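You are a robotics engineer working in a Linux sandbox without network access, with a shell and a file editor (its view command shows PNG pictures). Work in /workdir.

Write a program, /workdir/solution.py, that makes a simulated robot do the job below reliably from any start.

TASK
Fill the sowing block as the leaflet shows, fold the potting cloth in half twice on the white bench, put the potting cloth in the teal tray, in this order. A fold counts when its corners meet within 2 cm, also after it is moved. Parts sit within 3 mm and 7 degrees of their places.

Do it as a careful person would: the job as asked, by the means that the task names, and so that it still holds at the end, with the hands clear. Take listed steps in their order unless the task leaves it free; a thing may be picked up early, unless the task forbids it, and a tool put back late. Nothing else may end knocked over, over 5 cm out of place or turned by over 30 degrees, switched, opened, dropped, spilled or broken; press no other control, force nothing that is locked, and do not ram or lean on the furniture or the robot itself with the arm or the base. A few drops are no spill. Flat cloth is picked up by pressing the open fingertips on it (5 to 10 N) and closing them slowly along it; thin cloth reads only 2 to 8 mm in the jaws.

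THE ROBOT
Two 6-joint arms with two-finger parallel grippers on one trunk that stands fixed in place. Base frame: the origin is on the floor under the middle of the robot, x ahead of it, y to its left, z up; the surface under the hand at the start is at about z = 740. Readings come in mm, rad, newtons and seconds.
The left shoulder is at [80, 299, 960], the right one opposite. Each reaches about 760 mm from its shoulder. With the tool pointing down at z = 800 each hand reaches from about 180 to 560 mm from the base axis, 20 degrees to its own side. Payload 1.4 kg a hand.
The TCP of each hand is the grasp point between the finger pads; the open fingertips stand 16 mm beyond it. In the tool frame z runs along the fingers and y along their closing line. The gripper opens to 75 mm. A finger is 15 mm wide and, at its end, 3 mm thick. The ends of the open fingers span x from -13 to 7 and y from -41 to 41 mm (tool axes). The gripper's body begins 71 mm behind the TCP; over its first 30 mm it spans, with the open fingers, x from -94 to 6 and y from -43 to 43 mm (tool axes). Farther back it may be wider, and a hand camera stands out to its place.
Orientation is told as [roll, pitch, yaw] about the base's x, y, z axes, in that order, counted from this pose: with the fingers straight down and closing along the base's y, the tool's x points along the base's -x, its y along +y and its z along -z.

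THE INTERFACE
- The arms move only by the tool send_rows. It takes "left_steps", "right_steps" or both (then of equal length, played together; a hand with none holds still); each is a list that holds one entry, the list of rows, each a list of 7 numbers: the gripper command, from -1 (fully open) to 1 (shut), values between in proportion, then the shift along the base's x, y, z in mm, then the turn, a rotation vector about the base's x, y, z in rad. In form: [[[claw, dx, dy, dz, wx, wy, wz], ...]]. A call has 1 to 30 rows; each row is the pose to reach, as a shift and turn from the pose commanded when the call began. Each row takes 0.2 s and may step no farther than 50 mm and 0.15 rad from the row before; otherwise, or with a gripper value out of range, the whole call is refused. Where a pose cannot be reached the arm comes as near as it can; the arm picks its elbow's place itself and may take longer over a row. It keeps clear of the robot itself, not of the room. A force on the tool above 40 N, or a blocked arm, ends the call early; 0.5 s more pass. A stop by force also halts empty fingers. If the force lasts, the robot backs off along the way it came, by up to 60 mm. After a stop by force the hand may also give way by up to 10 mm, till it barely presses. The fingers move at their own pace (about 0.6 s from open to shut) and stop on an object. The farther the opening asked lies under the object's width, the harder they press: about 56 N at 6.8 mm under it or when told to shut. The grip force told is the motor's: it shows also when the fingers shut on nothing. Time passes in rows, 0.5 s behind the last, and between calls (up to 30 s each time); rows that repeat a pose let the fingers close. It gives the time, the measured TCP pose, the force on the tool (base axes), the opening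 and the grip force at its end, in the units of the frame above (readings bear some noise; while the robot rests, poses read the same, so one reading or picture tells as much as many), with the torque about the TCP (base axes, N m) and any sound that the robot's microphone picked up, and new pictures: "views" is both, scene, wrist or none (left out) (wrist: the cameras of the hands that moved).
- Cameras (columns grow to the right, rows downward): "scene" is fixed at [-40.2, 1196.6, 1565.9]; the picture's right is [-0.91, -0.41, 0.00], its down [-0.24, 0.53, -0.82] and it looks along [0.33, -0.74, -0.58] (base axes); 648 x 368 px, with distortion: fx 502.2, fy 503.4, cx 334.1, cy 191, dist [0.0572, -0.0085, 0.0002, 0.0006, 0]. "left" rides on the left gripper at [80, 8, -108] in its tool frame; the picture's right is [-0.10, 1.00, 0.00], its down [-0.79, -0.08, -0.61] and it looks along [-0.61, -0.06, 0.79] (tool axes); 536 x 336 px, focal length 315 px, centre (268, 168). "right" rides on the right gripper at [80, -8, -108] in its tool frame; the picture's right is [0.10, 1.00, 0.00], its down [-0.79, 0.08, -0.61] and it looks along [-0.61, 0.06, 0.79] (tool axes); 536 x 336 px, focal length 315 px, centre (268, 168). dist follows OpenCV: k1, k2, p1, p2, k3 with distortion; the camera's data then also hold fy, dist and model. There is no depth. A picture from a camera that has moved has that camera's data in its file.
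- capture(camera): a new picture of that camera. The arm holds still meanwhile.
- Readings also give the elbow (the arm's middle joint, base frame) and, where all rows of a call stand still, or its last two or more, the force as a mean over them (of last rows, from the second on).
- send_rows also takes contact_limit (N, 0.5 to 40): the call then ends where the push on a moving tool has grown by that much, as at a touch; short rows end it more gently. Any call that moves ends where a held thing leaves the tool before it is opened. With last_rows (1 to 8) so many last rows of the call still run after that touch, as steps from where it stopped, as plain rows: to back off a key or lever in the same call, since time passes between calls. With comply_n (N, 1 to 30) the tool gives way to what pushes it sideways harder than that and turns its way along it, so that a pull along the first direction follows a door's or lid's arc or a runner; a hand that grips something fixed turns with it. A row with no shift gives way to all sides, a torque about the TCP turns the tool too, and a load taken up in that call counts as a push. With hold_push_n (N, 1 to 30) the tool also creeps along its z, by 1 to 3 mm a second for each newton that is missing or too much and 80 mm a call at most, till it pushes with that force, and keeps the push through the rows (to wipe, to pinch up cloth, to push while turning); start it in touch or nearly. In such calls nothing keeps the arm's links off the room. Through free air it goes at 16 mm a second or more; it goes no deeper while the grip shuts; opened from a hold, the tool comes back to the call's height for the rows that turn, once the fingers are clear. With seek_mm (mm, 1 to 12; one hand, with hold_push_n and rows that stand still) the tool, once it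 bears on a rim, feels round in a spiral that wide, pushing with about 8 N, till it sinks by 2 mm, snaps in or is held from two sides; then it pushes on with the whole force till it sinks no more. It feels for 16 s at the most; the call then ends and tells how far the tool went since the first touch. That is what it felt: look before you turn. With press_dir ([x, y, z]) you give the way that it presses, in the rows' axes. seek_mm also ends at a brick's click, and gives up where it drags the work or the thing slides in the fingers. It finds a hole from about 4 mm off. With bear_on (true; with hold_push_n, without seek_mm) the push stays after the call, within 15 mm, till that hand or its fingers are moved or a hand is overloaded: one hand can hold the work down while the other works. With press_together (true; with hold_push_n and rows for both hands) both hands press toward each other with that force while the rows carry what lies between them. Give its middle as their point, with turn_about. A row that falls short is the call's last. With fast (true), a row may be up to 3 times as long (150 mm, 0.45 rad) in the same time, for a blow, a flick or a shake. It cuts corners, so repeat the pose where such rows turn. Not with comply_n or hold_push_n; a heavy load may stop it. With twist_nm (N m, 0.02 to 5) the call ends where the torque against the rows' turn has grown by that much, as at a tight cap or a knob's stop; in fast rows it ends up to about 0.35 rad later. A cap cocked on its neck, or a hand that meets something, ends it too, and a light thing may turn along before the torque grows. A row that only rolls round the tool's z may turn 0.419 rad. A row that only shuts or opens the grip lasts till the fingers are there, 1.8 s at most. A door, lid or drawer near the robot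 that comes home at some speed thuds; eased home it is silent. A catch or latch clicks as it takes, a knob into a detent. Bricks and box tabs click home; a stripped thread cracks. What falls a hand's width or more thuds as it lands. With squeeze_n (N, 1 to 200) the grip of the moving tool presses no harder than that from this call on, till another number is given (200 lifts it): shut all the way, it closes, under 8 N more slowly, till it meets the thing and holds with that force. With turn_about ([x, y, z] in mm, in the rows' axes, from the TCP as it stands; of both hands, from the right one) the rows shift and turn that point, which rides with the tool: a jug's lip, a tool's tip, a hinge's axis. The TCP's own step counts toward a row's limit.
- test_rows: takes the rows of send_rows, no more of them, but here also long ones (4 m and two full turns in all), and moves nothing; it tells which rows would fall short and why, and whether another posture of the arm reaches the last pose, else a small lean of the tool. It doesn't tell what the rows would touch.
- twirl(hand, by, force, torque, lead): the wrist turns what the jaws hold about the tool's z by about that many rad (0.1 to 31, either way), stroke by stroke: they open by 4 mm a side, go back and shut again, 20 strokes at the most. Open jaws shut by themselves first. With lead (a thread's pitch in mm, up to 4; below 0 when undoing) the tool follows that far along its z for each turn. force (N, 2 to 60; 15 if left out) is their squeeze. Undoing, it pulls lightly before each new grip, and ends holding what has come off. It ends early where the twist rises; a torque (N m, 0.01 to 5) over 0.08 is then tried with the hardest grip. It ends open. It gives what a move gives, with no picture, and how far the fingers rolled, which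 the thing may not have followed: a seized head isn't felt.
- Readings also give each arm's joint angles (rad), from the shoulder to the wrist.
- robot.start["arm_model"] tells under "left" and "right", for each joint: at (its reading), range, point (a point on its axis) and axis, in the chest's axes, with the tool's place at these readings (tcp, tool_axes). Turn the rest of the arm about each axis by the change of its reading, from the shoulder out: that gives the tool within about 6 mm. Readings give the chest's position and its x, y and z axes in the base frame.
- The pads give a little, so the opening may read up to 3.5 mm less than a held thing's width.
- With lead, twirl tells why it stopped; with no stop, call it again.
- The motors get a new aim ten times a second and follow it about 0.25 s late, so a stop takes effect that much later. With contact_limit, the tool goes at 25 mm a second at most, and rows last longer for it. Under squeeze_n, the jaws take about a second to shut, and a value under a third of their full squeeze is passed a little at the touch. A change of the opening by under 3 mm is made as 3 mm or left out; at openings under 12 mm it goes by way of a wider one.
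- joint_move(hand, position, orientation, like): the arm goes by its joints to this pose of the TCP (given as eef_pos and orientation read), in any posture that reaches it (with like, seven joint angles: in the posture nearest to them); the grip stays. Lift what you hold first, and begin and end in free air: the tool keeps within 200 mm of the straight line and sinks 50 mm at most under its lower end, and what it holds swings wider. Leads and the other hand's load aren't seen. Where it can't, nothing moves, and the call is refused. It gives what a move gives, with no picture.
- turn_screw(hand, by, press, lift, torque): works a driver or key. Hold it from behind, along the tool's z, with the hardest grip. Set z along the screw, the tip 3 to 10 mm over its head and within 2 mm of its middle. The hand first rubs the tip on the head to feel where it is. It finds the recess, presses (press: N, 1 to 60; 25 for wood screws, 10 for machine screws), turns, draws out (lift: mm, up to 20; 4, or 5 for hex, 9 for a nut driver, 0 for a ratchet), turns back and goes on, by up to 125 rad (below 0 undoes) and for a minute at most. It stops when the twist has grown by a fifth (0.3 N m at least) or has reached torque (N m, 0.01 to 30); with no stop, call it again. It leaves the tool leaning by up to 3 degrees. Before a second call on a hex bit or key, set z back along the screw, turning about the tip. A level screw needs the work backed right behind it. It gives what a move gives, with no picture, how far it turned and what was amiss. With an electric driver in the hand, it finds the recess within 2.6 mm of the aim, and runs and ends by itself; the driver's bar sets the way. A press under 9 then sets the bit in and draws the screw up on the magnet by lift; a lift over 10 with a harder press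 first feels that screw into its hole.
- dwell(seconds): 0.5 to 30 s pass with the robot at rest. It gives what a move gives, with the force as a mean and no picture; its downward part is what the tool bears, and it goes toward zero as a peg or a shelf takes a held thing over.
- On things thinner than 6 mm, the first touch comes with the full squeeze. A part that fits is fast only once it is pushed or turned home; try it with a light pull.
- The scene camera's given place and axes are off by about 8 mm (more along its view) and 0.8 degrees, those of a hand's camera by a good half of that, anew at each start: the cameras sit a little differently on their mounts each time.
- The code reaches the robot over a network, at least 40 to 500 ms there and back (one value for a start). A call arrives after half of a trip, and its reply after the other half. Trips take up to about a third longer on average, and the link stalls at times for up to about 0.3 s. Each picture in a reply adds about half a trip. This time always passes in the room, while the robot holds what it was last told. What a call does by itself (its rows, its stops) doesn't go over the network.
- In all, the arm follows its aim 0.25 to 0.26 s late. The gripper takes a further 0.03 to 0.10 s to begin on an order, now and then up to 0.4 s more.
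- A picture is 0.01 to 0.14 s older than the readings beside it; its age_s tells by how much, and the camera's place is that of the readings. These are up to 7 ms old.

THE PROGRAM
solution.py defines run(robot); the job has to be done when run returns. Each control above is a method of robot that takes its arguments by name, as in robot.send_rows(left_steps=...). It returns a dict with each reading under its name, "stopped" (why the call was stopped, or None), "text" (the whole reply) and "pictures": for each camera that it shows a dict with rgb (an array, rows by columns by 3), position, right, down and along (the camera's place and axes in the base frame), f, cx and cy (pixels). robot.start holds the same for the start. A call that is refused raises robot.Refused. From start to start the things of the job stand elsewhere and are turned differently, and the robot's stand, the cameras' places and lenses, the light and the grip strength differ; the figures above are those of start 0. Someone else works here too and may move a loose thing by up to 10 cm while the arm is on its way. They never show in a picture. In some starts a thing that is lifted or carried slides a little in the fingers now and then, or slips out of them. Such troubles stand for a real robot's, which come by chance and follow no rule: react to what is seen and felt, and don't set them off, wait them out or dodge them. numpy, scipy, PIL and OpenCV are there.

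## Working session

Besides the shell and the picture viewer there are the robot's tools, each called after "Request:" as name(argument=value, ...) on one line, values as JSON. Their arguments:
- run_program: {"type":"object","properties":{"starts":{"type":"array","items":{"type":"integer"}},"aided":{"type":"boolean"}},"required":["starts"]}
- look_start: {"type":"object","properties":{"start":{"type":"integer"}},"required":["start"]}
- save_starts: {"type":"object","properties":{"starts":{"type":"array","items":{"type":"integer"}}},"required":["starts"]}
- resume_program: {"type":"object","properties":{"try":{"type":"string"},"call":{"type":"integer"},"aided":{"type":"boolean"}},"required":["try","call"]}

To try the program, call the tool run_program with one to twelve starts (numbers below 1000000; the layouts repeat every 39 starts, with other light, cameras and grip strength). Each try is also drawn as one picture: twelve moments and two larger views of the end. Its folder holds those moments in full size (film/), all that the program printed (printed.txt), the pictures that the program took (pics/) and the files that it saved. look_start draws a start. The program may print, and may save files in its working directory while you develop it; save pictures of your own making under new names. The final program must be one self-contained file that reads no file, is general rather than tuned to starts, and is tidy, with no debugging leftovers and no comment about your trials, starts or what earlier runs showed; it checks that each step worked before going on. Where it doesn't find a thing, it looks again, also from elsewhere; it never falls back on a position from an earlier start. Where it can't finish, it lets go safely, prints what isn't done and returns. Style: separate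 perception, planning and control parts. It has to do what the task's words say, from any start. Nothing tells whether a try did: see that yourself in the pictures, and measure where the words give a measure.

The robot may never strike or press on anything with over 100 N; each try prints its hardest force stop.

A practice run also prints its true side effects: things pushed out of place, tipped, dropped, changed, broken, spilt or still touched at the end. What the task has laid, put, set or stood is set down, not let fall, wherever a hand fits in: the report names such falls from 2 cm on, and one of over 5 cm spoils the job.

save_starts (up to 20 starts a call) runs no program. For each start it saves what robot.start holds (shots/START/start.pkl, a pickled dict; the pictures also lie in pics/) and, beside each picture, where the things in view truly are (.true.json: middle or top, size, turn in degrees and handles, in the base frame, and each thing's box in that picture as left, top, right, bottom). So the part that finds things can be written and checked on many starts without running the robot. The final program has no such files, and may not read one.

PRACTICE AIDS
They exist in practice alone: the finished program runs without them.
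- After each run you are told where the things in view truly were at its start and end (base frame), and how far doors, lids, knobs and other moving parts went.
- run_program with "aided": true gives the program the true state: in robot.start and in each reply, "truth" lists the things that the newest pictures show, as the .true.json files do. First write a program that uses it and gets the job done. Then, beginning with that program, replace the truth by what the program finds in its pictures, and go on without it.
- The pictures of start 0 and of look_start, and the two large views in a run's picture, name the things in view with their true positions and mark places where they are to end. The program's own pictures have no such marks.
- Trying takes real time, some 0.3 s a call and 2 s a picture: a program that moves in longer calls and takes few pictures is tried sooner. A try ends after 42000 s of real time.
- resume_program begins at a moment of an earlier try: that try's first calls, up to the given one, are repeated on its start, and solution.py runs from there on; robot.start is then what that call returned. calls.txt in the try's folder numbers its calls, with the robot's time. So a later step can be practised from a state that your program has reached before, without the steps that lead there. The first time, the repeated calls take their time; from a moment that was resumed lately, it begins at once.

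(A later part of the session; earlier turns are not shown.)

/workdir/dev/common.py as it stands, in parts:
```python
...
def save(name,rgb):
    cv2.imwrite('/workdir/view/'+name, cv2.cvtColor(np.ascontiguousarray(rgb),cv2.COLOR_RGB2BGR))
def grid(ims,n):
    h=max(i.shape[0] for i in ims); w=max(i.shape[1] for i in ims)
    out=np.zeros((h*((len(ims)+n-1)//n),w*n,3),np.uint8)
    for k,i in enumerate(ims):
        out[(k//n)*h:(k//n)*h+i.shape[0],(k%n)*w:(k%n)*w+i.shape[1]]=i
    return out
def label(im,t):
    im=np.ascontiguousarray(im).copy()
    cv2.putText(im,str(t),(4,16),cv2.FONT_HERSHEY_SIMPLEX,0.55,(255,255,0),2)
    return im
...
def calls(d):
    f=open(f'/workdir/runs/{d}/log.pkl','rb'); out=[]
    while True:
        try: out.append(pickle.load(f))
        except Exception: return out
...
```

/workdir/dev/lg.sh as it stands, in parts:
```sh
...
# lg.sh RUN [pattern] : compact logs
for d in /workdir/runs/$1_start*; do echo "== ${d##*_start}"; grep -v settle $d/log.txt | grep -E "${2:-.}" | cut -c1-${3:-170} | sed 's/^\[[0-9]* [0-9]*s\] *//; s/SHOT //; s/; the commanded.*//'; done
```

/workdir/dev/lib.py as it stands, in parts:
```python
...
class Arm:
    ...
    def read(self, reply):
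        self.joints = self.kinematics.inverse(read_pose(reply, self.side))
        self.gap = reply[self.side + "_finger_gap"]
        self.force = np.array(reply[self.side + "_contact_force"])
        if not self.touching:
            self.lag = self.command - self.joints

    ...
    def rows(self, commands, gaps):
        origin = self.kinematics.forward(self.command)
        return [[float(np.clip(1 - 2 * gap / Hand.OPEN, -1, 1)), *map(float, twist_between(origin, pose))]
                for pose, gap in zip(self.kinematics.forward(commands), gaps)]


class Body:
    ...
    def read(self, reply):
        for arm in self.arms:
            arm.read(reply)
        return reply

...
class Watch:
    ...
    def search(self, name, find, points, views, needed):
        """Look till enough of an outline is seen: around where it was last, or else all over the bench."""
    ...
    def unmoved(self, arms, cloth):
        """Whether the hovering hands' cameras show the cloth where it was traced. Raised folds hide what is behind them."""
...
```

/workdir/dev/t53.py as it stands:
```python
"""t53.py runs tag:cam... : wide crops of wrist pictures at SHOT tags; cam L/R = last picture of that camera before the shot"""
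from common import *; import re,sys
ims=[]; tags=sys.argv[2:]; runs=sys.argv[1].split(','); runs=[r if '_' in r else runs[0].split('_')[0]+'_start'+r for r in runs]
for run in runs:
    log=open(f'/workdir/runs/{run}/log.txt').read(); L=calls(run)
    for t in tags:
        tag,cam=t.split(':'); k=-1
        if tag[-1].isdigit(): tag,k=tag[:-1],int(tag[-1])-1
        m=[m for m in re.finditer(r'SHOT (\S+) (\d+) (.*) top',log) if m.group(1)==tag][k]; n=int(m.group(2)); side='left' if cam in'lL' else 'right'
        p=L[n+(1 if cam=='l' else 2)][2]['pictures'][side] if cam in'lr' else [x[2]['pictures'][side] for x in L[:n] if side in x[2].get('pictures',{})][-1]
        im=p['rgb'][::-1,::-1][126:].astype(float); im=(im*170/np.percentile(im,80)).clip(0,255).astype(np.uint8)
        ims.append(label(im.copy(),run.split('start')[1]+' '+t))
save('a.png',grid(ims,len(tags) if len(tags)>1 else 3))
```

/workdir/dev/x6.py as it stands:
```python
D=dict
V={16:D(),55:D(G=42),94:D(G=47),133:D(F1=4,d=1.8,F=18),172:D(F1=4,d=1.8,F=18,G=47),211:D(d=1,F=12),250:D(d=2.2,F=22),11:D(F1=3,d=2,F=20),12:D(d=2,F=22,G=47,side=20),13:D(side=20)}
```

```bash
cd /workdir; for d in runs/058_start*; do echo "== ${d##*_start}"; grep -E "RESULT [SP]|FAILED|STOP|pinch |haul|far end|^\[[0-9 ]*s\] end|Failure" $d/log.txt | sed -E 's/^\[[0-9]* [0-9]*s\] *//; s/; the commanded.*//; s/RESULT ([SP]) (slid|fold|tray) ([0-9]*) at ([-0-9 ]*)\|.*/\1\2 \3 (\4)/; s/ +/ /g' | grep -v "far end" | cut -c1-110 | tr '\n' ';' | cut -c1-900; echo; done
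```

```text
== 11
pinch [2.3, 2.1];Sfold 8 (382 -74 0 );Sslid 8 (501 -52 87 );pinch [10.1, 4.4];pinch [10.4, 4.2];pinch [10.1, 4.2];end 0.6 [490.2 31.3 0.6] [ 4. -20. 26. -2. -25. 23.];end 0.6 [491.4 30.5 -1.2] [ 6. -19. 26. -2. -25. 23.];Pfold 15 (414 -46 -3 );Pslid 15 (517 -207 108 );haul -1 [25. 39. 37. 19.];haul -1 [25. 38. 37. 19.];haul -1 [25. 39. 37. 19.];Pslid 16 (516 -208 106 );haul -1 [25. 39. 37. 20.];haul -1 [25. 39. 37. 20.];RESULT FAILED on.py", line 2522, in run; raise Failure("the cloth does not get into the tray");<run_path>.Failure: the cloth does not get into the tray;

== 12
pinch [2.3, 2.2];Sfold 9 (387 -78 1 );Sslid 9 (501 -61 79 );pinch [7.2, 9.9];pinch [6.0, 8.7];pinch [5.9, 8.3];end 0.3 [485. 28.8 -6. ] [ 3. -16. 27. 0. -25. 19.];end 0.3 [486.7 27.4 -7.5] [ 4. -14. 28. 1. -26. 19.];Pfold 26 (436 -40 -25 );Pslid 25 (522 -169 117 );haul -1 [32. 39. 38. 25.];Ptray 23 (636 -407 87 );

== 13
pinch [2.3, 2.3];Sfold 7 (382 -37 2 );Sslid 7 (504 -57 86 );pinch [4.8, 9.8];pinch [4.8, 10.3];pinch [4.8, 9.9];end 0.3 [490. 24.3 -0.2] [ 3. -18. 27. -1. -24. 17.];end 0.3 [488.5 26.6 1.6] [ 3. -18. 27. -1. -22. 18.];Pfold 23 (429 -60 3 );Pslid 23 (524 -120 117 );haul -1 [27. 26. 38. 27.];haul -1 [27. 26. 38. 27.];haul -1 [27. 27. 38. 27.];haul -1 [27. 26. 38. 27.];haul -1 [27. 26. 38. 27.];haul -1 [27. 26. 38. 27.];RESULT FAILED on.py", line 2522, in run; raise Failure("the cloth does not get into the tray");<run_path>.Failure: the cloth does not get into the tray;

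== 133
pinch [2.2, 2.2];Sfold 7 (379 -80 1 );Sslid 8 (482 -153 75 );pinch [7.5, 4.5];pinch [6.5, 4.5];pinch [4.8, 4.5];end 0.2 [440.2 -60.9 -10.8] [ 11. -20. 31. -0. -30. 14.];end 0.2 [441.5 -60.6 -12.3] [ 12. -19. 31. 0. -30. 14.];Pfold 16 (351 -123 -14 );Pslid 15 (514 -207 86 );haul -1 [11. 16. 40. 26.];haul -1 [11. 16. 40. 26.];haul -1 [11. 16. 40. 26.];haul -1 [11. 16. 40. 26.];haul -1 [11. 16. 40. 26.];haul -1 [11. 16. 40. 26.];RESULT FAILED on.py", line 2522, in run; raise Failure("the cloth does not get into the tray");<run_path>.Failure: the cloth does not get into the tray;

== 14
pinch [2.0, 2.0];Sfold 7 (382 -37 2 );Sslid 8 (496 -99 81 );pinch [6.5, 3.7];pinch [4.8, 3.7];end 0.4 [469.6 -12.9 -4.7] [ 7. -21. 30. 0. -30. 15.];end 0.4 [471.5 -14.8 -7. ] [ 8. -20. 31. 0. -30. 16.];Pfold 16 (389 -84 -9 );Pslid 16 (387 -181 103 );Pslid 16 (387 -181 102 );Pslid 16 (387 -181 103 );Pslid 16 (388 -179 104 );Pslid 16 (389 -180 104 );Pslid 16 (388 -180 104 );Pslid 16 (389 -179 103 );RESULT FAILED on.py", line 2522, in run; raise Failure("the cloth does not get into the tray");<run_path>.Failure: the cloth does not get into the tray;

== 16
STOP stopped in row 10 (left hand): the held thing left the tool;pinch [2.2, 2.2];Sfold 7 (385 -80 2 );Sslid 7 (475 -155 77 );pinch [5.4, 4.1];end 0.2 [435.6 -65.3 -8.8] [ 10. -21. 31. -0. -30. 14.];end 0.2 [436.3 -67.6 -10.5] [ 12. -20. 31. -0. -30. 14.];Pfold 17 (349 -132 -12 );Pslid 16 (507 -207 85 );haul -1 [ 9. 15. 39. 26.];haul -1 [13. 14. 39. 22.];haul -1 [10. 15. 39. 25.];haul -1 [10. 15. 39. 24.];haul -1 [12. 14. 39. 23.];haul -1 [13. 15. 39. 24.];RESULT FAILED on.py", line 2522, in run; raise Failure("the cloth does not get into the tray");<run_path>.Failure: the cloth does not get into the tray;

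== 36
pinch [2.1, 2.1];Sfold 9 (380 -47 0 );Sslid 8 (483 -140 80 );pinch [7.2, 5.1];pinch [7.8, 5.1];pinch [7.8, 5.1];end 0.6 [442.9 -44.1 -5.7] [ 9. -20. 30. 0. -30. 17.];end 0.6 [446.1 -44.6 -8.1] [ 10. -19. 31. 0. -30. 18.];Pfold 19 (360 -117 -3 );Pslid 20 (311 -190 91 );haul -1 [12. 9. 38. 28.];Ptray 24 (346 -427 97 );

== 55
STOP stopped in row 10 (left hand): the held thing left the tool;pinch [2.0, 2.2];Sfold 7 (381 -79 1 );Sslid 7 (417 -162 85 );pinch [3.0, 3.5];end 0.4 [393.9 -52.3 6.1] [ 4. -24. 28. 0. -30. 15.];end 0.4 [395.5 -50.8 4.9] [ 4. -24. 28. 0. -30. 15.];Pfold 27 (331 -134 -1 );Pslid 26 (505 -209 86 );haul -1 [12. 15. 39. 23.];Ptray 38 (491 -465 87 );

== 7
pinch [2.2, 2.2];Sfold 126 (378 -45 2 );Sslid 103 (505 -50 93 );STOP stopped in row 4 (left hand): the force on the tool passed its limit at 105 N (the readings are from afte;Sslid 84 (506 -48 93 );Sslid 84 (506 -49 93 );Sslid 85 (506 -49 93 );Sslid 85 (506 -49 93 );Sslid 84 (506 -49 93 );Sslid 84 (506 -48 93 );Sslid 84 (506 -48 93 );RESULT FAILED F.run(); raise Failure("the hands do not get hold of the once folded cloth");<run_path>.Failure: the hands do not get hold of the once folded cloth;

== 94
pinch [2.2, 2.2];Sfold 10 (379 -79 2 );Sslid 10 (475 -162 81 );pinch [3.8, 4.5];end 0.3 [434.6 -69.4 -4.3] [ 8. -22. 30. 0. -30. 14.];end 0.3 [436.1 -68.9 -5.4] [ 9. -21. 31. 0. -30. 15.];Pfold 15 (352 -143 -6 );Pslid 15 (517 -204 86 );haul -1 [12. 16. 40. 26.];haul -1 [12. 15. 40. 23.];haul -1 [12. 15. 40. 23.];haul -1 [12. 15. 40. 23.];haul -1 [12. 16. 40. 26.];haul -1 [12. 15. 40. 23.];RESULT FAILED on.py", line 2522, in run; raise Failure("the cloth does not get into the tray");<run_path>.Failure: the cloth does not get into the tray;
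```

```bash
cd /workdir; grep -v -E "settle|OFFS|search|unmoved" runs/058_start7/log.txt | cut -c1-220 | head -40
```

```text
[0 0s] RESULT {}
[40 77s] SHOT start 40 361,59,2 352,-264,1 695,-278,1 701,45,1 top 4 g 75.1 0.0
[40 77s] RESULT O start 0 at 528 -110 -1 | -170,166 -173,-158 170,-165 170,158
[40 77s] drape 5.6 [315, -43, 0, 22, 12, 21, 12, 13, 3, 7, 5, 18, 20]
[40 77s] slide 0 0.5 [460. -40.   0.] [ 461. -145.    3. -102.  -20.  278.   26.   23.]
[64 135s] SHOT slid 64 284,16,2 313,-307,1 655,-279,1 625,40,1 top 4 g 75.1 0.0
[64 135s] RESULT O slid 0 at 468 -133 5 | -169,166 -171,-159 172,-163 172,157
[64 135s] drape 0.1 [310, -39, 1, 14, 12, 14, 12, 6, 0, 7, 5, 20, 20]
[80 174s]   pinch [2.2, 2.2]
[99 218s] SHOT fold 99 325,90,1 466,-177,1 467,-197,1 450,109,1 top 35 g 25.1 0.0
[99 218s] RESULT S fold 126 at 378 -45 2 | -49,137 83,-135 84,-155 77,152
[99 218s] flip inf False
[99 218s] slide 1 0.7 [502. -34.  93.] [504. -47.  93. -22. -96. -26.  -0.  38.]
[122 265s] SHOT slid 122 343,-67,2 638,41,1 660,43,1 363,32,20 top 32 g 25.1 0.0
[122 265s] RESULT S slid 103 at 505 -50 93 | -8,163 84,-137 85,-159 89,138
[122 265s] flip 4.4 [355, 21, 3, -64, -1, 0, 29, 4, -6, 29, 12, -22, 28, 0, 0, 23, -3, -23, 18, -4, -18, 29]
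[122 265s] slide 0 0.3 [502. -34.  93.] [ 503.  -48.   93.   44.   68. -915.    3.    1.]
[132 291s] STOP stopped in row 4 (left hand): the force on the tool passed its limit at 105 N (the readings are from after the stop); the commanded pose is now the measured one
[151 327s] SHOT slid 151 344,-68,1 636,42,1 658,44,1 348,16,1 top 19 g 75.1 0.0
[151 327s] RESULT S slid 84 at 506 -48 93 | -10,163 83,-135 84,-157 73,154
[151 327s] flip 4.1 [366, 18, 3, -71, 0, 0, 27, -2, -3, 29, 14, -20, 28, 0, 0, 23, -2, -14, 18, -4, -17, 28]
[151 327s] slide 1 0.3 [502. -34.  93.] [ 504.  -47.   93.   16.   52. -119.    1.    1.]
[174 370s] SHOT slid 174 344,-68,1 636,42,1 658,44,1 347,16,1 top 19 g 75.1 0.0
[174 370s] RESULT S slid 84 at 506 -49 93 | -10,162 83,-135 84,-157 74,155
[174 370s] flip 3.8 [365, 18, 3, -87, -1, 0, 26, -1, 5, 31, 6, -18, 24, 0, 0, 23, -5, -18, 18, 2, -19, 27]
[174 370s] slide 1 0.3 [502. -34.  93.] [ 504.  -47.   93.   24.   51. -130.    0.    0.]
[197 414s] SHOT slid 197 344,-68,1 636,42,1 658,44,1 347,17,1 top 19 g 75.1 0.0
[197 414s] RESULT S slid 85 at 506 -49 93 | -10,163 83,-135 84,-157 75,155
[197 414s] flip 4.3 [365, 17, 3, -73, 1, 0, 28, 1, 3, 30, 10, -20, 28, 0, 0, 21, -3, -18, 19, -5, -18, 27]
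[197 414s] slide 1 0.3 [502. -34.  93.] [ 504.  -47.   93.   13.   45. -118.    4.    3.]
[222 461s] SHOT slid 222 344,-68,1 636,42,1 658,44,1 347,17,1 top 19 g 75.1 0.0
[222 461s] RESULT S slid 85 at 506 -49 93 | -11,163 84,-134 85,-156 74,156
[222 461s] flip 4.0 [363, 17, 3, -69, -1, 0, 28, 6, -4, 29, 12, -20, 28, 0, 0, 23, -4, -22, 18, -5, -19, 29]
[222 461s] slide 0 0.3 [502. -34.  93.] [ 504.  -47.   93.   54.   59. -900.    5.    4.]
[249 516s] SHOT slid 249 344,-68,1 636,42,1 658,44,1 345,16,1 top 19 g 75.1 0.0
[249 516s] RESULT S slid 84 at 506 -49 93 | -11,163 84,-135 84,-157 73,157
[249 516s] flip 4.3 [361, 18, 3, -66, 0, 0, 27, -2, 0, 29, 15, -22, 28, 0, 0, 23, -1, -12, 18, -6, -18, 28]
[249 516s] slide 0 0.3 [502. -34.  93.] [ 504.  -47.   93.   51.   61. -904.    5.    3.]
[273 569s] SHOT slid 273 344,-68,1 636,42,1 658,44,1 345,16,1 top 19 g 75.1 0.0
[273 569s] RESULT S slid 84 at 506 -48 93 | -11,163 83,-135 84,-157 73,157
```

```bash
cd /workdir; cat > dev/sp.py <<'E'
"""sp.py RUN [tags]: corners relative to c2, in the packet's axes"""
import sys,glob,re,numpy as np
tags=(sys.argv[2] if len(sys.argv)>2 else 'fold,tray').split(',')
for d in sorted(glob.glob(f'/workdir/runs/{sys.argv[1]}_start*'),key=lambda d:int(d.split('start')[-1])):
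    L=open(d+'/log.txt').read().split('\n'); out=[]; rows=[]; g=''
    for i,l in enumerate(L):
        m=re.search(r'SHOT (\w+) \d+ (\S+ \S+ \S+ \S+) top (\d+) g (\S+) (\S+)',l)
        if m: rows.append([m[1],np.array([c.split(',') for c in m[2].split()],float),m[3],m[4],m[5],None,None])
        m=re.search(r'RESULT ([OSP]) \w+ \d+ at \S+ \S+ (\S+)',l)
        if m: rows[-1][5:]=m[1],float(m[2])
    for i,(tag,C,top,gl,gr,kind,yaw) in enumerate(rows):
        if tag=='pinched': out.append(f'g{gl}/{gr}')
        if tag=='gripped': out.append(f'G{gr}')
        if tag not in tags or kind=='S' or np.linalg.norm(C[0]-C[2])>90: continue
        if yaw is None: yaw=next((r[6] for r in rows[i:] if r[5]=='P'),0)
        a=np.radians(yaw); R=np.array([[np.cos(a),-np.sin(a),0],[np.sin(a),np.cos(a),0],[0,0,1]]); D=(C-C[2])@R
        sp=np.linalg.norm(C[:,None]-C,axis=2).max(); h=np.linalg.norm((C[:,None]-C)[...,:2],axis=2).max()
        out.append(f'{tag} {sp:.0f}/{h:.0f} '+' '.join('%d,%d,%d'%tuple(np.round(D[k])) for k in (0,3,1)))
    print(d.split('start')[-1].ljust(4),' | '.join(out))
E
python3 dev/sp.py 058 laid,under,fold,tray; grep -h unmoved runs/058_start{16,94,13}/log.txt | cut -c1-90 | sed -n '3,6p;12,14p;22,24p'
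```

```text
7    
11   g3.1/4.2 | laid 36/31 -30,-9,10 -24,-12,24 -4,-1,-2 | under 12/12 6,-1,1 8,-5,-1 -3,-1,-1 | fold 15/11 4,-1,10 7,-6,8 -3,-1,-2
12   g3.2/7.8 | laid 44/34 -26,-15,14 -17,-29,28 -5,-2,-2 | under 45/34 -27,-21,29 -11,-31,27 -4,-1,-1 | fold 26/23 8,-4,17 10,-19,10 -4,-1,-2 | G4.5 | tray 23/20 -3,2,17 0,-18,11 -4,1,-2
13   g4.6/8.7 | laid 38/35 -33,-8,13 -32,-14,16 -3,-1,-2 | under 21/21 12,-3,0 15,-13,0 -2,-1,-1 | fold 23/19 9,-2,11 13,-13,10 -2,-1,-2
14   g4.4/3.7 | laid 31/30 -30,-5,7 -27,-11,11 -2,-1,-2 | under 11/10 4,4,5 7,-4,0 -3,-1,-1 | fold 16/9 2,4,12 6,-4,9 -3,-1,-2
16   g4.3/4.1 | laid 31/30 -29,-8,8 -26,-14,12 -2,-2,-2 | under 12/12 8,1,4 10,-5,0 -2,-2,-1 | fold 17/12 6,0,11 9,-6,10 -2,-2,-2
36   g6.6/4.8 | laid 43/43 -43,2,5 -29,-10,23 -5,0,-2 | under 24/16 -13,2,19 1,-5,1 -5,0,0 | fold 19/16 -11,2,15 2,-7,6 -4,0,-2 | G4.5 | tray 24/18 -17,0,15 -3,-12,6 0,0,-2
55   g3.0/1.8 | laid 48/38 -23,-16,11 -10,-19,41 15,-19,0 | under 26/26 8,-22,5 21,-11,2 14,-22,0 | fold 27/26 5,-22,14 21,-12,6 14,-22,0 | G4.0 | tray 38/36 -11,1,12 11,5,4 15,-23,0
94   g3.5/4.5 | laid 40/28 -28,-4,7 -16,-7,35 -4,0,-2 | under 13/13 6,1,5 7,-4,-1 -4,1,-1 | fold 15/13 4,0,12 8,-4,5 -4,1,-1
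133  g4.5/4.5 | laid 34/32 -31,-8,9 -28,-14,13 -3,-2,-2 | under 12/11 8,1,4 8,-5,0 -3,-1,-1 | fold 16/11 6,0,11 8,-5,9 -3,-1,-2
[104 198s]   unmoved [] 21
[180 290s]   unmoved [] 11
[212 346s]   unmoved [13 15 20 21 22] 14
[236 387s]   unmoved [12 13 14 15 20 21] 13
[75 144s]   unmoved [] 11
[101 192s]   unmoved [] 20
[173 278s]   unmoved [] 11
[69 141s]   unmoved [] 22
[98 218s]   unmoved [] 12
[125 279s]   unmoved [] 21
```

```bash
cd /workdir; cat dev/t55.py dev/t64.py; python3 dev/t55.py 058 55,36,12 gripped in tray
```

```text
"""t55.py RUN starts tags : zoomed scene crops at SHOT tags (tagN = Nth)"""
from common import *; import re,sys
ims=[]
for st in sys.argv[2].split(','):
    run=f'{sys.argv[1]}_start{st}'; log=open(f'/workdir/runs/{run}/log.txt').read(); L=calls(run)
    for tag in sys.argv[3:]:
        k=-1; t=tag
        if tag[-1].isdigit(): t,k=tag[:-1],int(tag[-1])-1
        ms=[m for m in re.finditer(r'SHOT (\S+) (\d+) (.*) top',log) if m.group(1)==t]
        if not ms or k>=len(ms): ims.append(np.zeros((5,5,3),np.uint8)); continue
        n=int(ms[k].group(2)); r=L[n][2]; p=r['pictures']['scene']; T=[x for x in r['truth'] if x['name']=='potting cloth']
        c=np.array(T[0]['centre'] if T else [400,-100,760])-p['position']; u=p['cx']+p['f']*(c@p['right'])/(c@p['along']); v=p['cy']+p['f']*(c@p['down'])/(c@p['along'])
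        im=cv2.getRectSubPix(p['rgb'],(110,90),(float(u),float(v))); ims.append(label(up(im,3),st+' '+tag))
save('a.png',grid(ims,len(sys.argv)-3))
from common import *; import re,sys
ims=[]
for st in sys.argv[2].split(','):
    run=f'{sys.argv[1]}_start{st}'; log=open(f'/workdir/runs/{run}/log.txt').read(); L=calls(run)
    for t in sys.argv[3:]:
        tag,cam=t.split(':'); n=int([m for m in re.finditer(r'SHOT (\S+) (\d+) (.*) top',log) if m.group(1)==tag][-1].group(2))
        p=L[n+(1 if cam=='l' else 2)][2]['pictures']['left' if cam=='l' else 'right']; ims.append(label(cv2.resize(p['rgb'][::-1,::-1],None,fx=.7,fy=.7,interpolation=cv2.INTER_AREA),st+' '+t))
save('a.png',grid(ims,len(sys.argv)-3))
```

View /workdir/view/a.png

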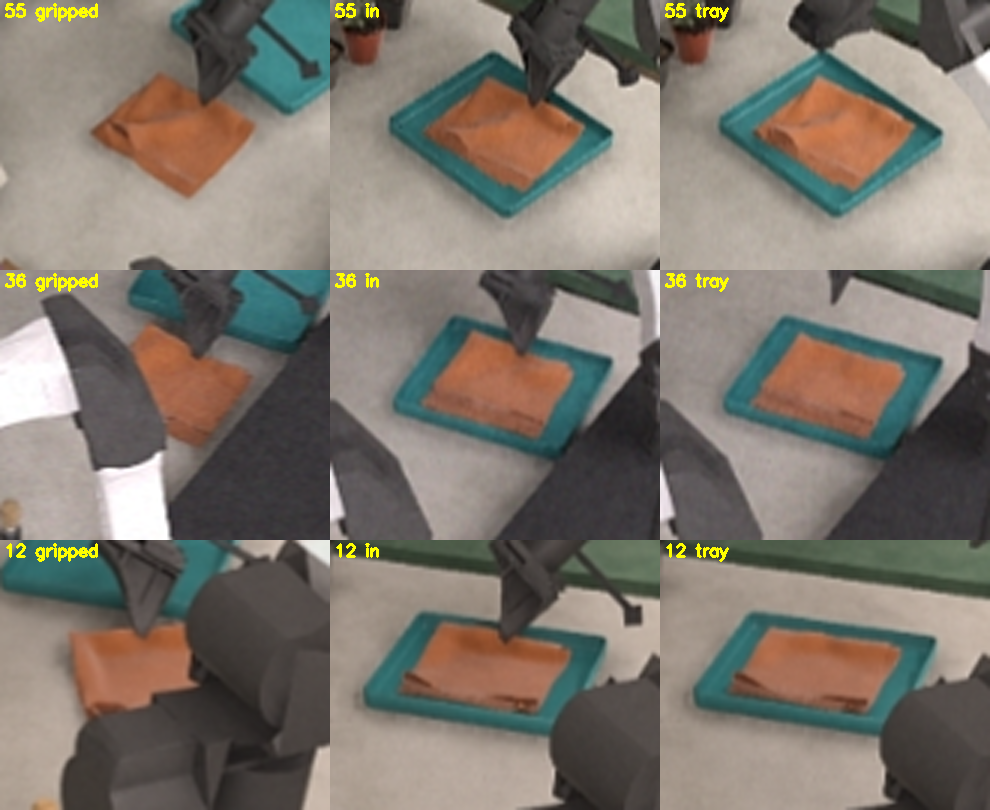

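```bash
cd /workdir; for s in 11 12 13 14 16 36 55 94 133; do echo $s $(grep -E "\] flip [0-9]" runs/058_start$s/log.txt | tail -1 | sed 's/.*flip//; s/,//g') $(grep "SHOT press" runs/058_start$s/log.txt | cut -d' ' -f6-9); done; cat dev/t63.py; python3 dev/t53.py 058_start12,13,55,14 press:r pinched:r press:l pinched:l
```

```text
11 0.6 [338 40 -3 -76 0 0 25 3 -12 28 4 -21 27 -1 0 23 -2 -1 18 0 -29 21] 339,40,1 659,17,1 664,19,3 345,35,3
12 0.8 [355 53 -11 -94 0 0 27 -1 0 26 2 -18 28 0 0 16 -1 -8 15 1 -30 18] 355,52,1 670,-14,1 674,-15,3 360,46,3
13 0.3 [342 37 -4 -81 -1 0 25 -3 -2 26 2 -20 27 0 0 17 1 -11 16 0 -28 16] 344,36,1 664,12,1 669,12,3 348,30,3
14 0.4 [345 8 -9 -99 0 0 29 4 -10 27 6 -21 30 0 0 16 -3 -3 16 0 -30 15] 344,10,1 663,-45,1 666,-43,3 349,4,4
16 0.4 [330 -36 -13 -116 0 0 29 2 -8 26 9 -21 31 0 0 14 -1 -4 15 0 -30 13] 332,-35,1 644,-117,1 648,-115,3 335,-41,3
36 0.6 [333 -28 -10 -117 0 0 28 2 -1 26 9 -21 31 -1 0 19 -5 -15 16 0 -30 16] 335,-26,1 652,-90,1 656,-91,3 340,-32,3
55 0.4 [258 -65 -5 -77 0 0 28 3 -10 25 4 -24 28 0 0 15 -2 -7 16 0 -30 14] 260,-64,1 580,-98,1 586,-98,3 267,-68,3
94 0.3 [323 -52 -9 -110 0 0 29 2 -10 26 8 -22 31 0 0 15 -1 -6 16 0 -30 14] 324,-51,1 642,-110,1 646,-110,3 333,-57,3
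133 0.4 [341 -30 -15 -122 0 0 29 2 -8 26 9 -21 31 0 0 14 -1 -4 16 0 -30 14] 343,-28,1 653,-119,1 658,-119,3 347,-35,3
"""t63.py runs tag:cam... : tight crops round the fingertips"""
from common import *; import re,sys
ims=[]; tags=sys.argv[2:]; runs=sys.argv[1].split(','); runs=[r if '_' in r else runs[0].split('_')[0]+'_start'+r for r in runs]
for t in tags:
    for run in runs:
        log=open(f'/workdir/runs/{run}/log.txt').read(); L=calls(run); tag,cam=t.split(':')
        m=[m for m in re.finditer(r'SHOT (\S+) (\d+) (.*) top',log) if m.group(1)==tag][-1]; n=int(m.group(2)); side='left' if cam=='l' else 'right'
        p=L[n+(1 if cam=='l' else 2)][2]['pictures'][side]; im=p['rgb'][::-1,::-1][150:250,200:350].astype(float); im=(im*170/np.percentile(im,80)).clip(0,255).astype(np.uint8)
        ims.append(label(cv2.resize(im,None,fx=1.75,fy=1.75,interpolation=cv2.INTER_CUBIC),run.split('start')[1]+' '+t))
save('a.png',grid(ims,len(runs)))
```

View /workdir/view/a.png

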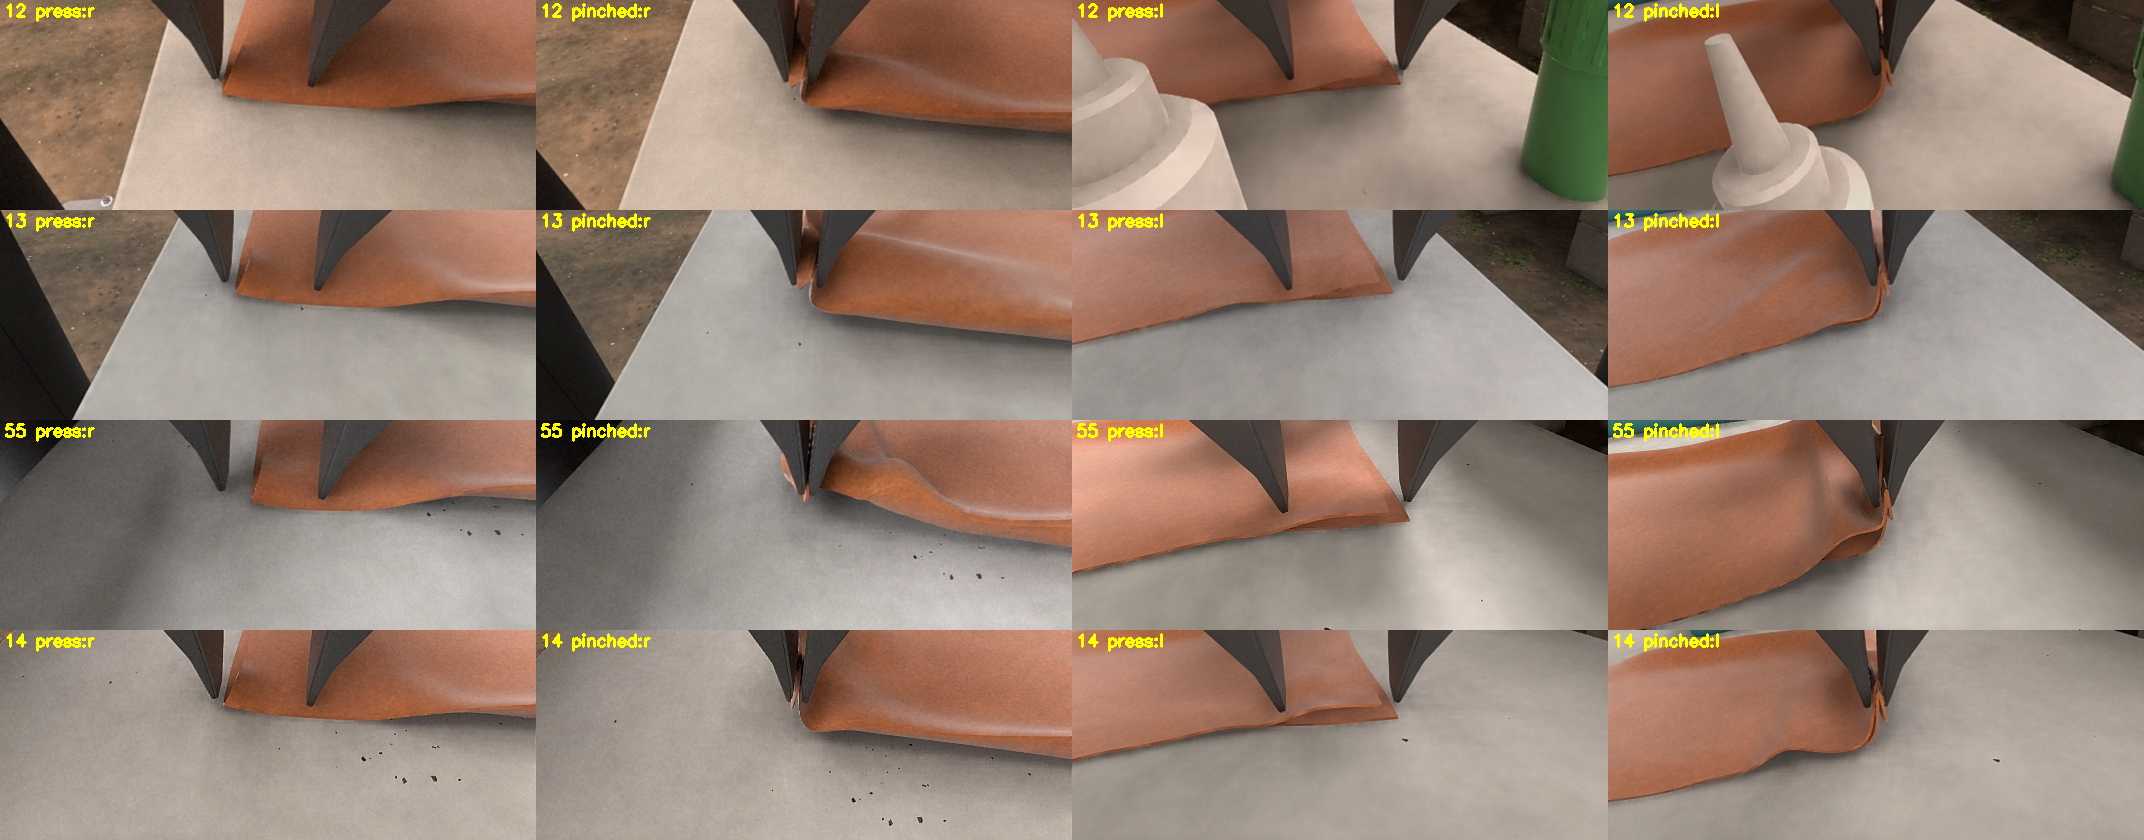

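```bash
cd /workdir; grep -n -E "border|points\[|outer|near" dev/cm.py dev/x6.py | cut -c1-230 | head -20; for s in 11 12 13 14 16 36 55 94 133; do echo $s $(grep -E "OFFS S" runs/058_start$s/log.txt | tail -1 | sed 's/.*OFFS S//') "/" $(grep -E "RESULT S" runs/058_start$s/log.txt | tail -1 | sed 's/.*|//'); done; grep -h "OFFS S" runs/057_start{16,55,94}/log.txt | cut -c1-120; grep -h "OFFS P" runs/058_start{11,12,13,14,16,36,55,94}/log.txt | cut -c1-120 | head -24
```

```text
dev/cm.py:29:        """above, near, on the cloth"""
dev/cm.py:30:        return [shifted(s.closing(values, h, [s.gaps[h]] * 3), np.outer([110, 45, 0], UP) + np.outer([25, 0, 0], s.K[:3, 1]) * (1 - 2 * h)) for h in (0, 1)]
dev/cm.py:37:            tips = tip + np.outer(k * (v['hz'] - 8) + [0, 0, 0, 0, 0, 6 - v['hz'], 80], UP) + np.outer(k * v['front'] + np.array([0, 0, 0, 0, 1, 1, 1]) * sweep, s.K[:3, 0])
dev/cm.py:88:    fmt = lambda P: ' '.join(ints(p).replace(' ', ',') for p in P); rel = lambda fr, idx: fmt(apply(np.linalg.inv(fr), corners(F)[idx])); near, far = [0, 3], [1, 2]; flat = rel(flip.K, [0, 3, 1, 2])
dev/cm.py:105:    held = lambda: fmt((corners(F)[near] - apply(L.pose, 16 * UP)) @ flip.K[:3, :3])
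dev/cm.py:112:    b.play({a: a.rig.joints_for(o[:4]) for a, o in out.items()}, dict.fromkeys(b.arms, v['open']), rest=1, touching=True); SHOT('over'); opened = rel(flip.K, near)
dev/cm.py:113:    top = lambda: rel(frame_at(corners(F)[far].mean(0), flip.yaw), near); opened = top()
11 -4 -2 7 1 -1 | 5 2 -1 -1 -2 | 3 -3 -2 -2 9 | 2 0 -1 0 1 / 84,167 76,-154 79,-159 80,161
12 -3 -3 6 0 0 | 4 1 -3 -3 -2 | 1 -3 -5 -1 7 | 2 0 -2 -2 -2 / 84,167 78,-156 79,-160 78,160
13 -3 -3 5 0 -1 | 6 2 -2 -2 -2 | 3 -4 -5 -5 4 | -1 1 -1 0 0 / 82,167 80,-155 80,-160 78,162
14 -3 -3 5 0 0 | 3 1 -1 -1 -2 | 1 -2 -4 -2 6 | 3 1 -1 -1 -1 / 87,167 79,-157 82,-160 80,163
16 -2 -2 7 1 -1 | 6 3 0 0 0 | 3 -2 -3 -1 6 | 5 3 0 0 0 / 85,167 76,-156 79,-161 80,163
36 -4 -4 4 0 -1 | 5 2 -1 -1 -1 | 1 -3 -5 -2 7 | 2 1 -1 0 0 / 86,167 80,-157 81,-162 81,161
55 -3 0 11 4 -1 | 5 1 -4 -6 -8 | 5 -1 -4 0 7 | 0 -1 -2 0 0 / 84,168 78,-157 79,-162 80,161
94 -4 -4 4 -1 1 | 5 2 -1 -2 -2 | 1 -3 -4 -1 8 | 3 1 -1 -1 -2 / 86,167 77,-157 78,-161 82,157
133 -5 -4 5 0 0 | 5 2 -1 -1 -2 | 2 -3 -3 -1 9 | 4 1 -1 0 -1 / 86,166 76,-158 78,-162 80,161
[83 137s] OFFS S -1 -1 6 0 -2 | 8 4 1 0 0 | 1 -3 -4 -1 7 | 4 2 0 0 1
[106 175s] OFFS S -4 -4 5 0 -1 | 6 3 0 0 -1 | 2 -6 -7 -6 6 | 2 1 0 1 0
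[85 139s] OFFS S -1 -1 7 0 -1 | 8 4 1 0 0 | 1 -3 -4 0 8 | 4 2 0 0 1
[108 178s] OFFS S -6 -4 5 0 -1 | 4 1 -2 -2 -3 | 3 -5 -6 -7 9 | 1 -1 -2 0 0
[83 142s] OFFS S -3 -2 7 1 -2 | 8 4 0 -1 -1 | 1 -3 -4 -1 7 | 2 1 -1 0 0
[107 181s] OFFS S -4 -4 5 0 -1 | 6 3 0 -1 -2 | 2 -6 -6 -5 6 | 0 1 0 1 0
[166 321s] OFFS P 2 -1 -4 -2 -1 | 1 0 -2 1 1 | -1 1 -1 -10 - | - -4 0 3 1
[197 383s] OFFS P 3 1 -3 -1 0 | 0 0 -1 3 4 | 0 2 2 -1 -7 | -2 0 2 2 2
[297 560s] OFFS P 2 0 -3 -1 0 | 0 0 -1 2 2 | 0 2 2 -1 -6 | -1 -1 2 3 2
[178 280s] OFFS P -3 0 -1 3 -4 | 0 0 -2 1 4 | 2 1 -1 -2 -7 | -5 1 3 2 -1
[211 336s] OFFS P -4 0 0 3 -9 | -9 1 -1 1 2 | 2 1 -1 -2 -7 | -2 2 1 1 -1
[252 397s] OFFS P -1 -2 -3 0 -8 | -10 5 2 4 2 | -2 -1 -1 -1 -3 | 8 7 1 -2 1
[190 383s] OFFS P -2 -4 -4 -1 0 | 2 1 -2 -1 2 | -1 0 -2 -9 -24 | - -2 2 3 0
[222 449s] OFFS P -2 -3 -4 -1 -2 | 0 4 1 1 4 | -1 -1 -2 -7 -15 | - 3 2 1 1
[163 296s] OFFS P 0 -1 -2 -1 0 | 4 0 -3 0 1 | -1 0 0 -3 -7 | -6 0 1 2 0
[196 356s] OFFS P -2 -2 -3 -2 -1 | 5 1 -2 2 3 | -1 -1 -1 -3 -7 | 0 2 2 1 1
[227 409s] OFFS P 0 -1 -2 -2 -3 | 3 1 -3 1 4 | -2 0 0 -3 -7 | -6 2 2 1 1
[258 464s] OFFS P 0 -1 -2 -1 -1 | 5 0 -3 0 3 | -1 0 1 -2 -7 | -3 0 2 1 1
[290 521s] OFFS P -2 -2 -3 -1 -1 | 5 1 -1 2 4 | -1 -1 -1 -3 -7 | 1 1 2 1 1
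[320 572s] OFFS P -2 -2 -3 -1 0 | 5 2 -1 3 4 | -1 -1 0 -3 -6 | 1 1 2 1 1
[351 622s] OFFS P -1 0 -1 0 0 | 4 1 -2 2 4 | -1 1 1 -1 -6 | 0 1 2 1 1
[383 674s] OFFS P -1 -2 -2 -1 0 | 5 1 -1 2 4 | -1 0 0 -3 -6 | 1 1 2 1 1
[166 266s] OFFS P 0 -1 -1 1 1 | 3 1 -1 2 6 | 0 2 2 -2 -3 | 2 0 3 4 2
[199 323s] OFFS P -2 -2 -1 1 -1 | 1 1 -1 2 5 | -1 0 0 -1 -5 | 1 2 1 1 0
[168 348s] OFFS P 3 2 -1 -2 0 | 0 -2 -3 2 5 | 3 3 1 -3 -9 | -9 -3 1 3 3
[199 417s] OFFS P 2 1 -1 -1 0 | -1 0 -1 4 8 | 4 3 1 -3 -12 | -13 0 2 2 3
[238 492s] OFFS P 4 4 1 -1 -2 | 2 0 -2 1 -1 | 0 0 -1 3 2 | -2 -1 0 3 1
[168 274s] OFFS P 3 -3 -4 0 4 | -5 3 1 3 5 | 2 3 1 -4 -12 | - 4 2 -1 4
[199 332s] OFFS P 1 -3 -1 1 1 | 1 1 1 1 2 | 2 2 0 -3 -10 | -15 8 5 3 6
[238 394s] OFFS P -1 -3 -3 1 -1 | 4 4 3 3 5 | -1 1 -1 -1 -5 | 1 5 5 6 9
```

```bash
cd /workdir/dev; cat common.py | head -40; cat > p2.py <<'E'
from common import *; import re,sys
ims=[]
for st in sys.argv[2].split(','):
    run=f'{sys.argv[1]}_start{st}'; log=open(f'/workdir/runs/{run}/log.txt').read(); L=calls(run)
    m=re.search(r'haul.*\n(?:.*\n)*?\[(\d+) \d+s\]   unmoved(.*)',log); n=int(m[1]); print(st,m[2])
    p=L[n][2]['pictures']['right']; ims.append(label(p['rgb'][::-1,::-1].copy(),st))
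save('a.png',grid(ims,2))
E
python3 p2.py 058 16,13,11,36
```

```text
import pickle, json, numpy as np, cv2
def load(s):
    return pickle.load(open(f'/workdir/shots/{s}/start.pkl','rb'))
def truth(s):
    T={}
    for c in ('scene','left','right'):
        for t in json.load(open(f'/workdir/shots/{s}/pics/000_{c}.true.json'))['things']:
            T.setdefault(t['name'],t)
    return T
def save(name,rgb):
    cv2.imwrite('/workdir/view/'+name, cv2.cvtColor(np.ascontiguousarray(rgb),cv2.COLOR_RGB2BGR))
def grid(ims,n):
    h=max(i.shape[0] for i in ims); w=max(i.shape[1] for i in ims)
    out=np.zeros((h*((len(ims)+n-1)//n),w*n,3),np.uint8)
    for k,i in enumerate(ims):
        out[(k//n)*h:(k//n)*h+i.shape[0],(k%n)*w:(k%n)*w+i.shape[1]]=i
    return out
def label(im,t):
    im=np.ascontiguousarray(im).copy()
    cv2.putText(im,str(t),(4,16),cv2.FONT_HERSHEY_SIMPLEX,0.55,(255,255,0),2)
    return im
from scipy.spatial.transform import Rotation as Rot
def up(i,k): return cv2.resize(np.ascontiguousarray(i),None,fx=k,fy=k,interpolation=cv2.INTER_CUBIC)
def rlog(d): return pickle.load(open(f'/workdir/runs/{d}/log.pkl','rb'))
def calls(d):
    f=open(f'/workdir/runs/{d}/log.pkl','rb'); out=[]
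    while True:
        try: out.append(pickle.load(f))
        except Exception: return out
def scatter(x,y,c=None,xl=None,yl=None,title='',size=260,step=None):
    x,y=np.asarray(x,float),np.asarray(y,float); xl=xl or (x.min(),x.max()); yl=yl or (y.min(),y.max()); im=np.full((size,size,3),255,np.uint8)
    f=lambda a,b:(int((a-xl[0])/(xl[1]-xl[0])*size),int(size-(b-yl[0])/(yl[1]-yl[0])*size))
    if step:
        for a in np.arange(np.ceil(xl[0]/step)*step,xl[1],step): cv2.line(im,f(a,yl[0]),f(a,yl[1]),(225,)*3 if a else (120,)*3)
        for a in np.arange(np.ceil(yl[0]/step)*step,yl[1],step): cv2.line(im,f(xl[0],a),f(xl[1],a),(225,)*3 if a else (120,)*3)
    c=np.zeros(len(x)) if c is None else (np.asarray(c,float)-np.min(c))/(np.ptp(c)+1e-9)
    for a,b,k in zip(x,y,c): cv2.circle(im,f(a,b),2,(int(255*k),0,int(255*(1-k))),-1)
    cv2.rectangle(im,(0,0),(size-1,size-1),(0,0,0)); cv2.putText(im,title,(4,14),0,.45,(0,0,0)); return im
16  [13 15 20 21 22] 14
13  [15 20 21] 12
11  [15 20 21] 12
36  [15] 14
```

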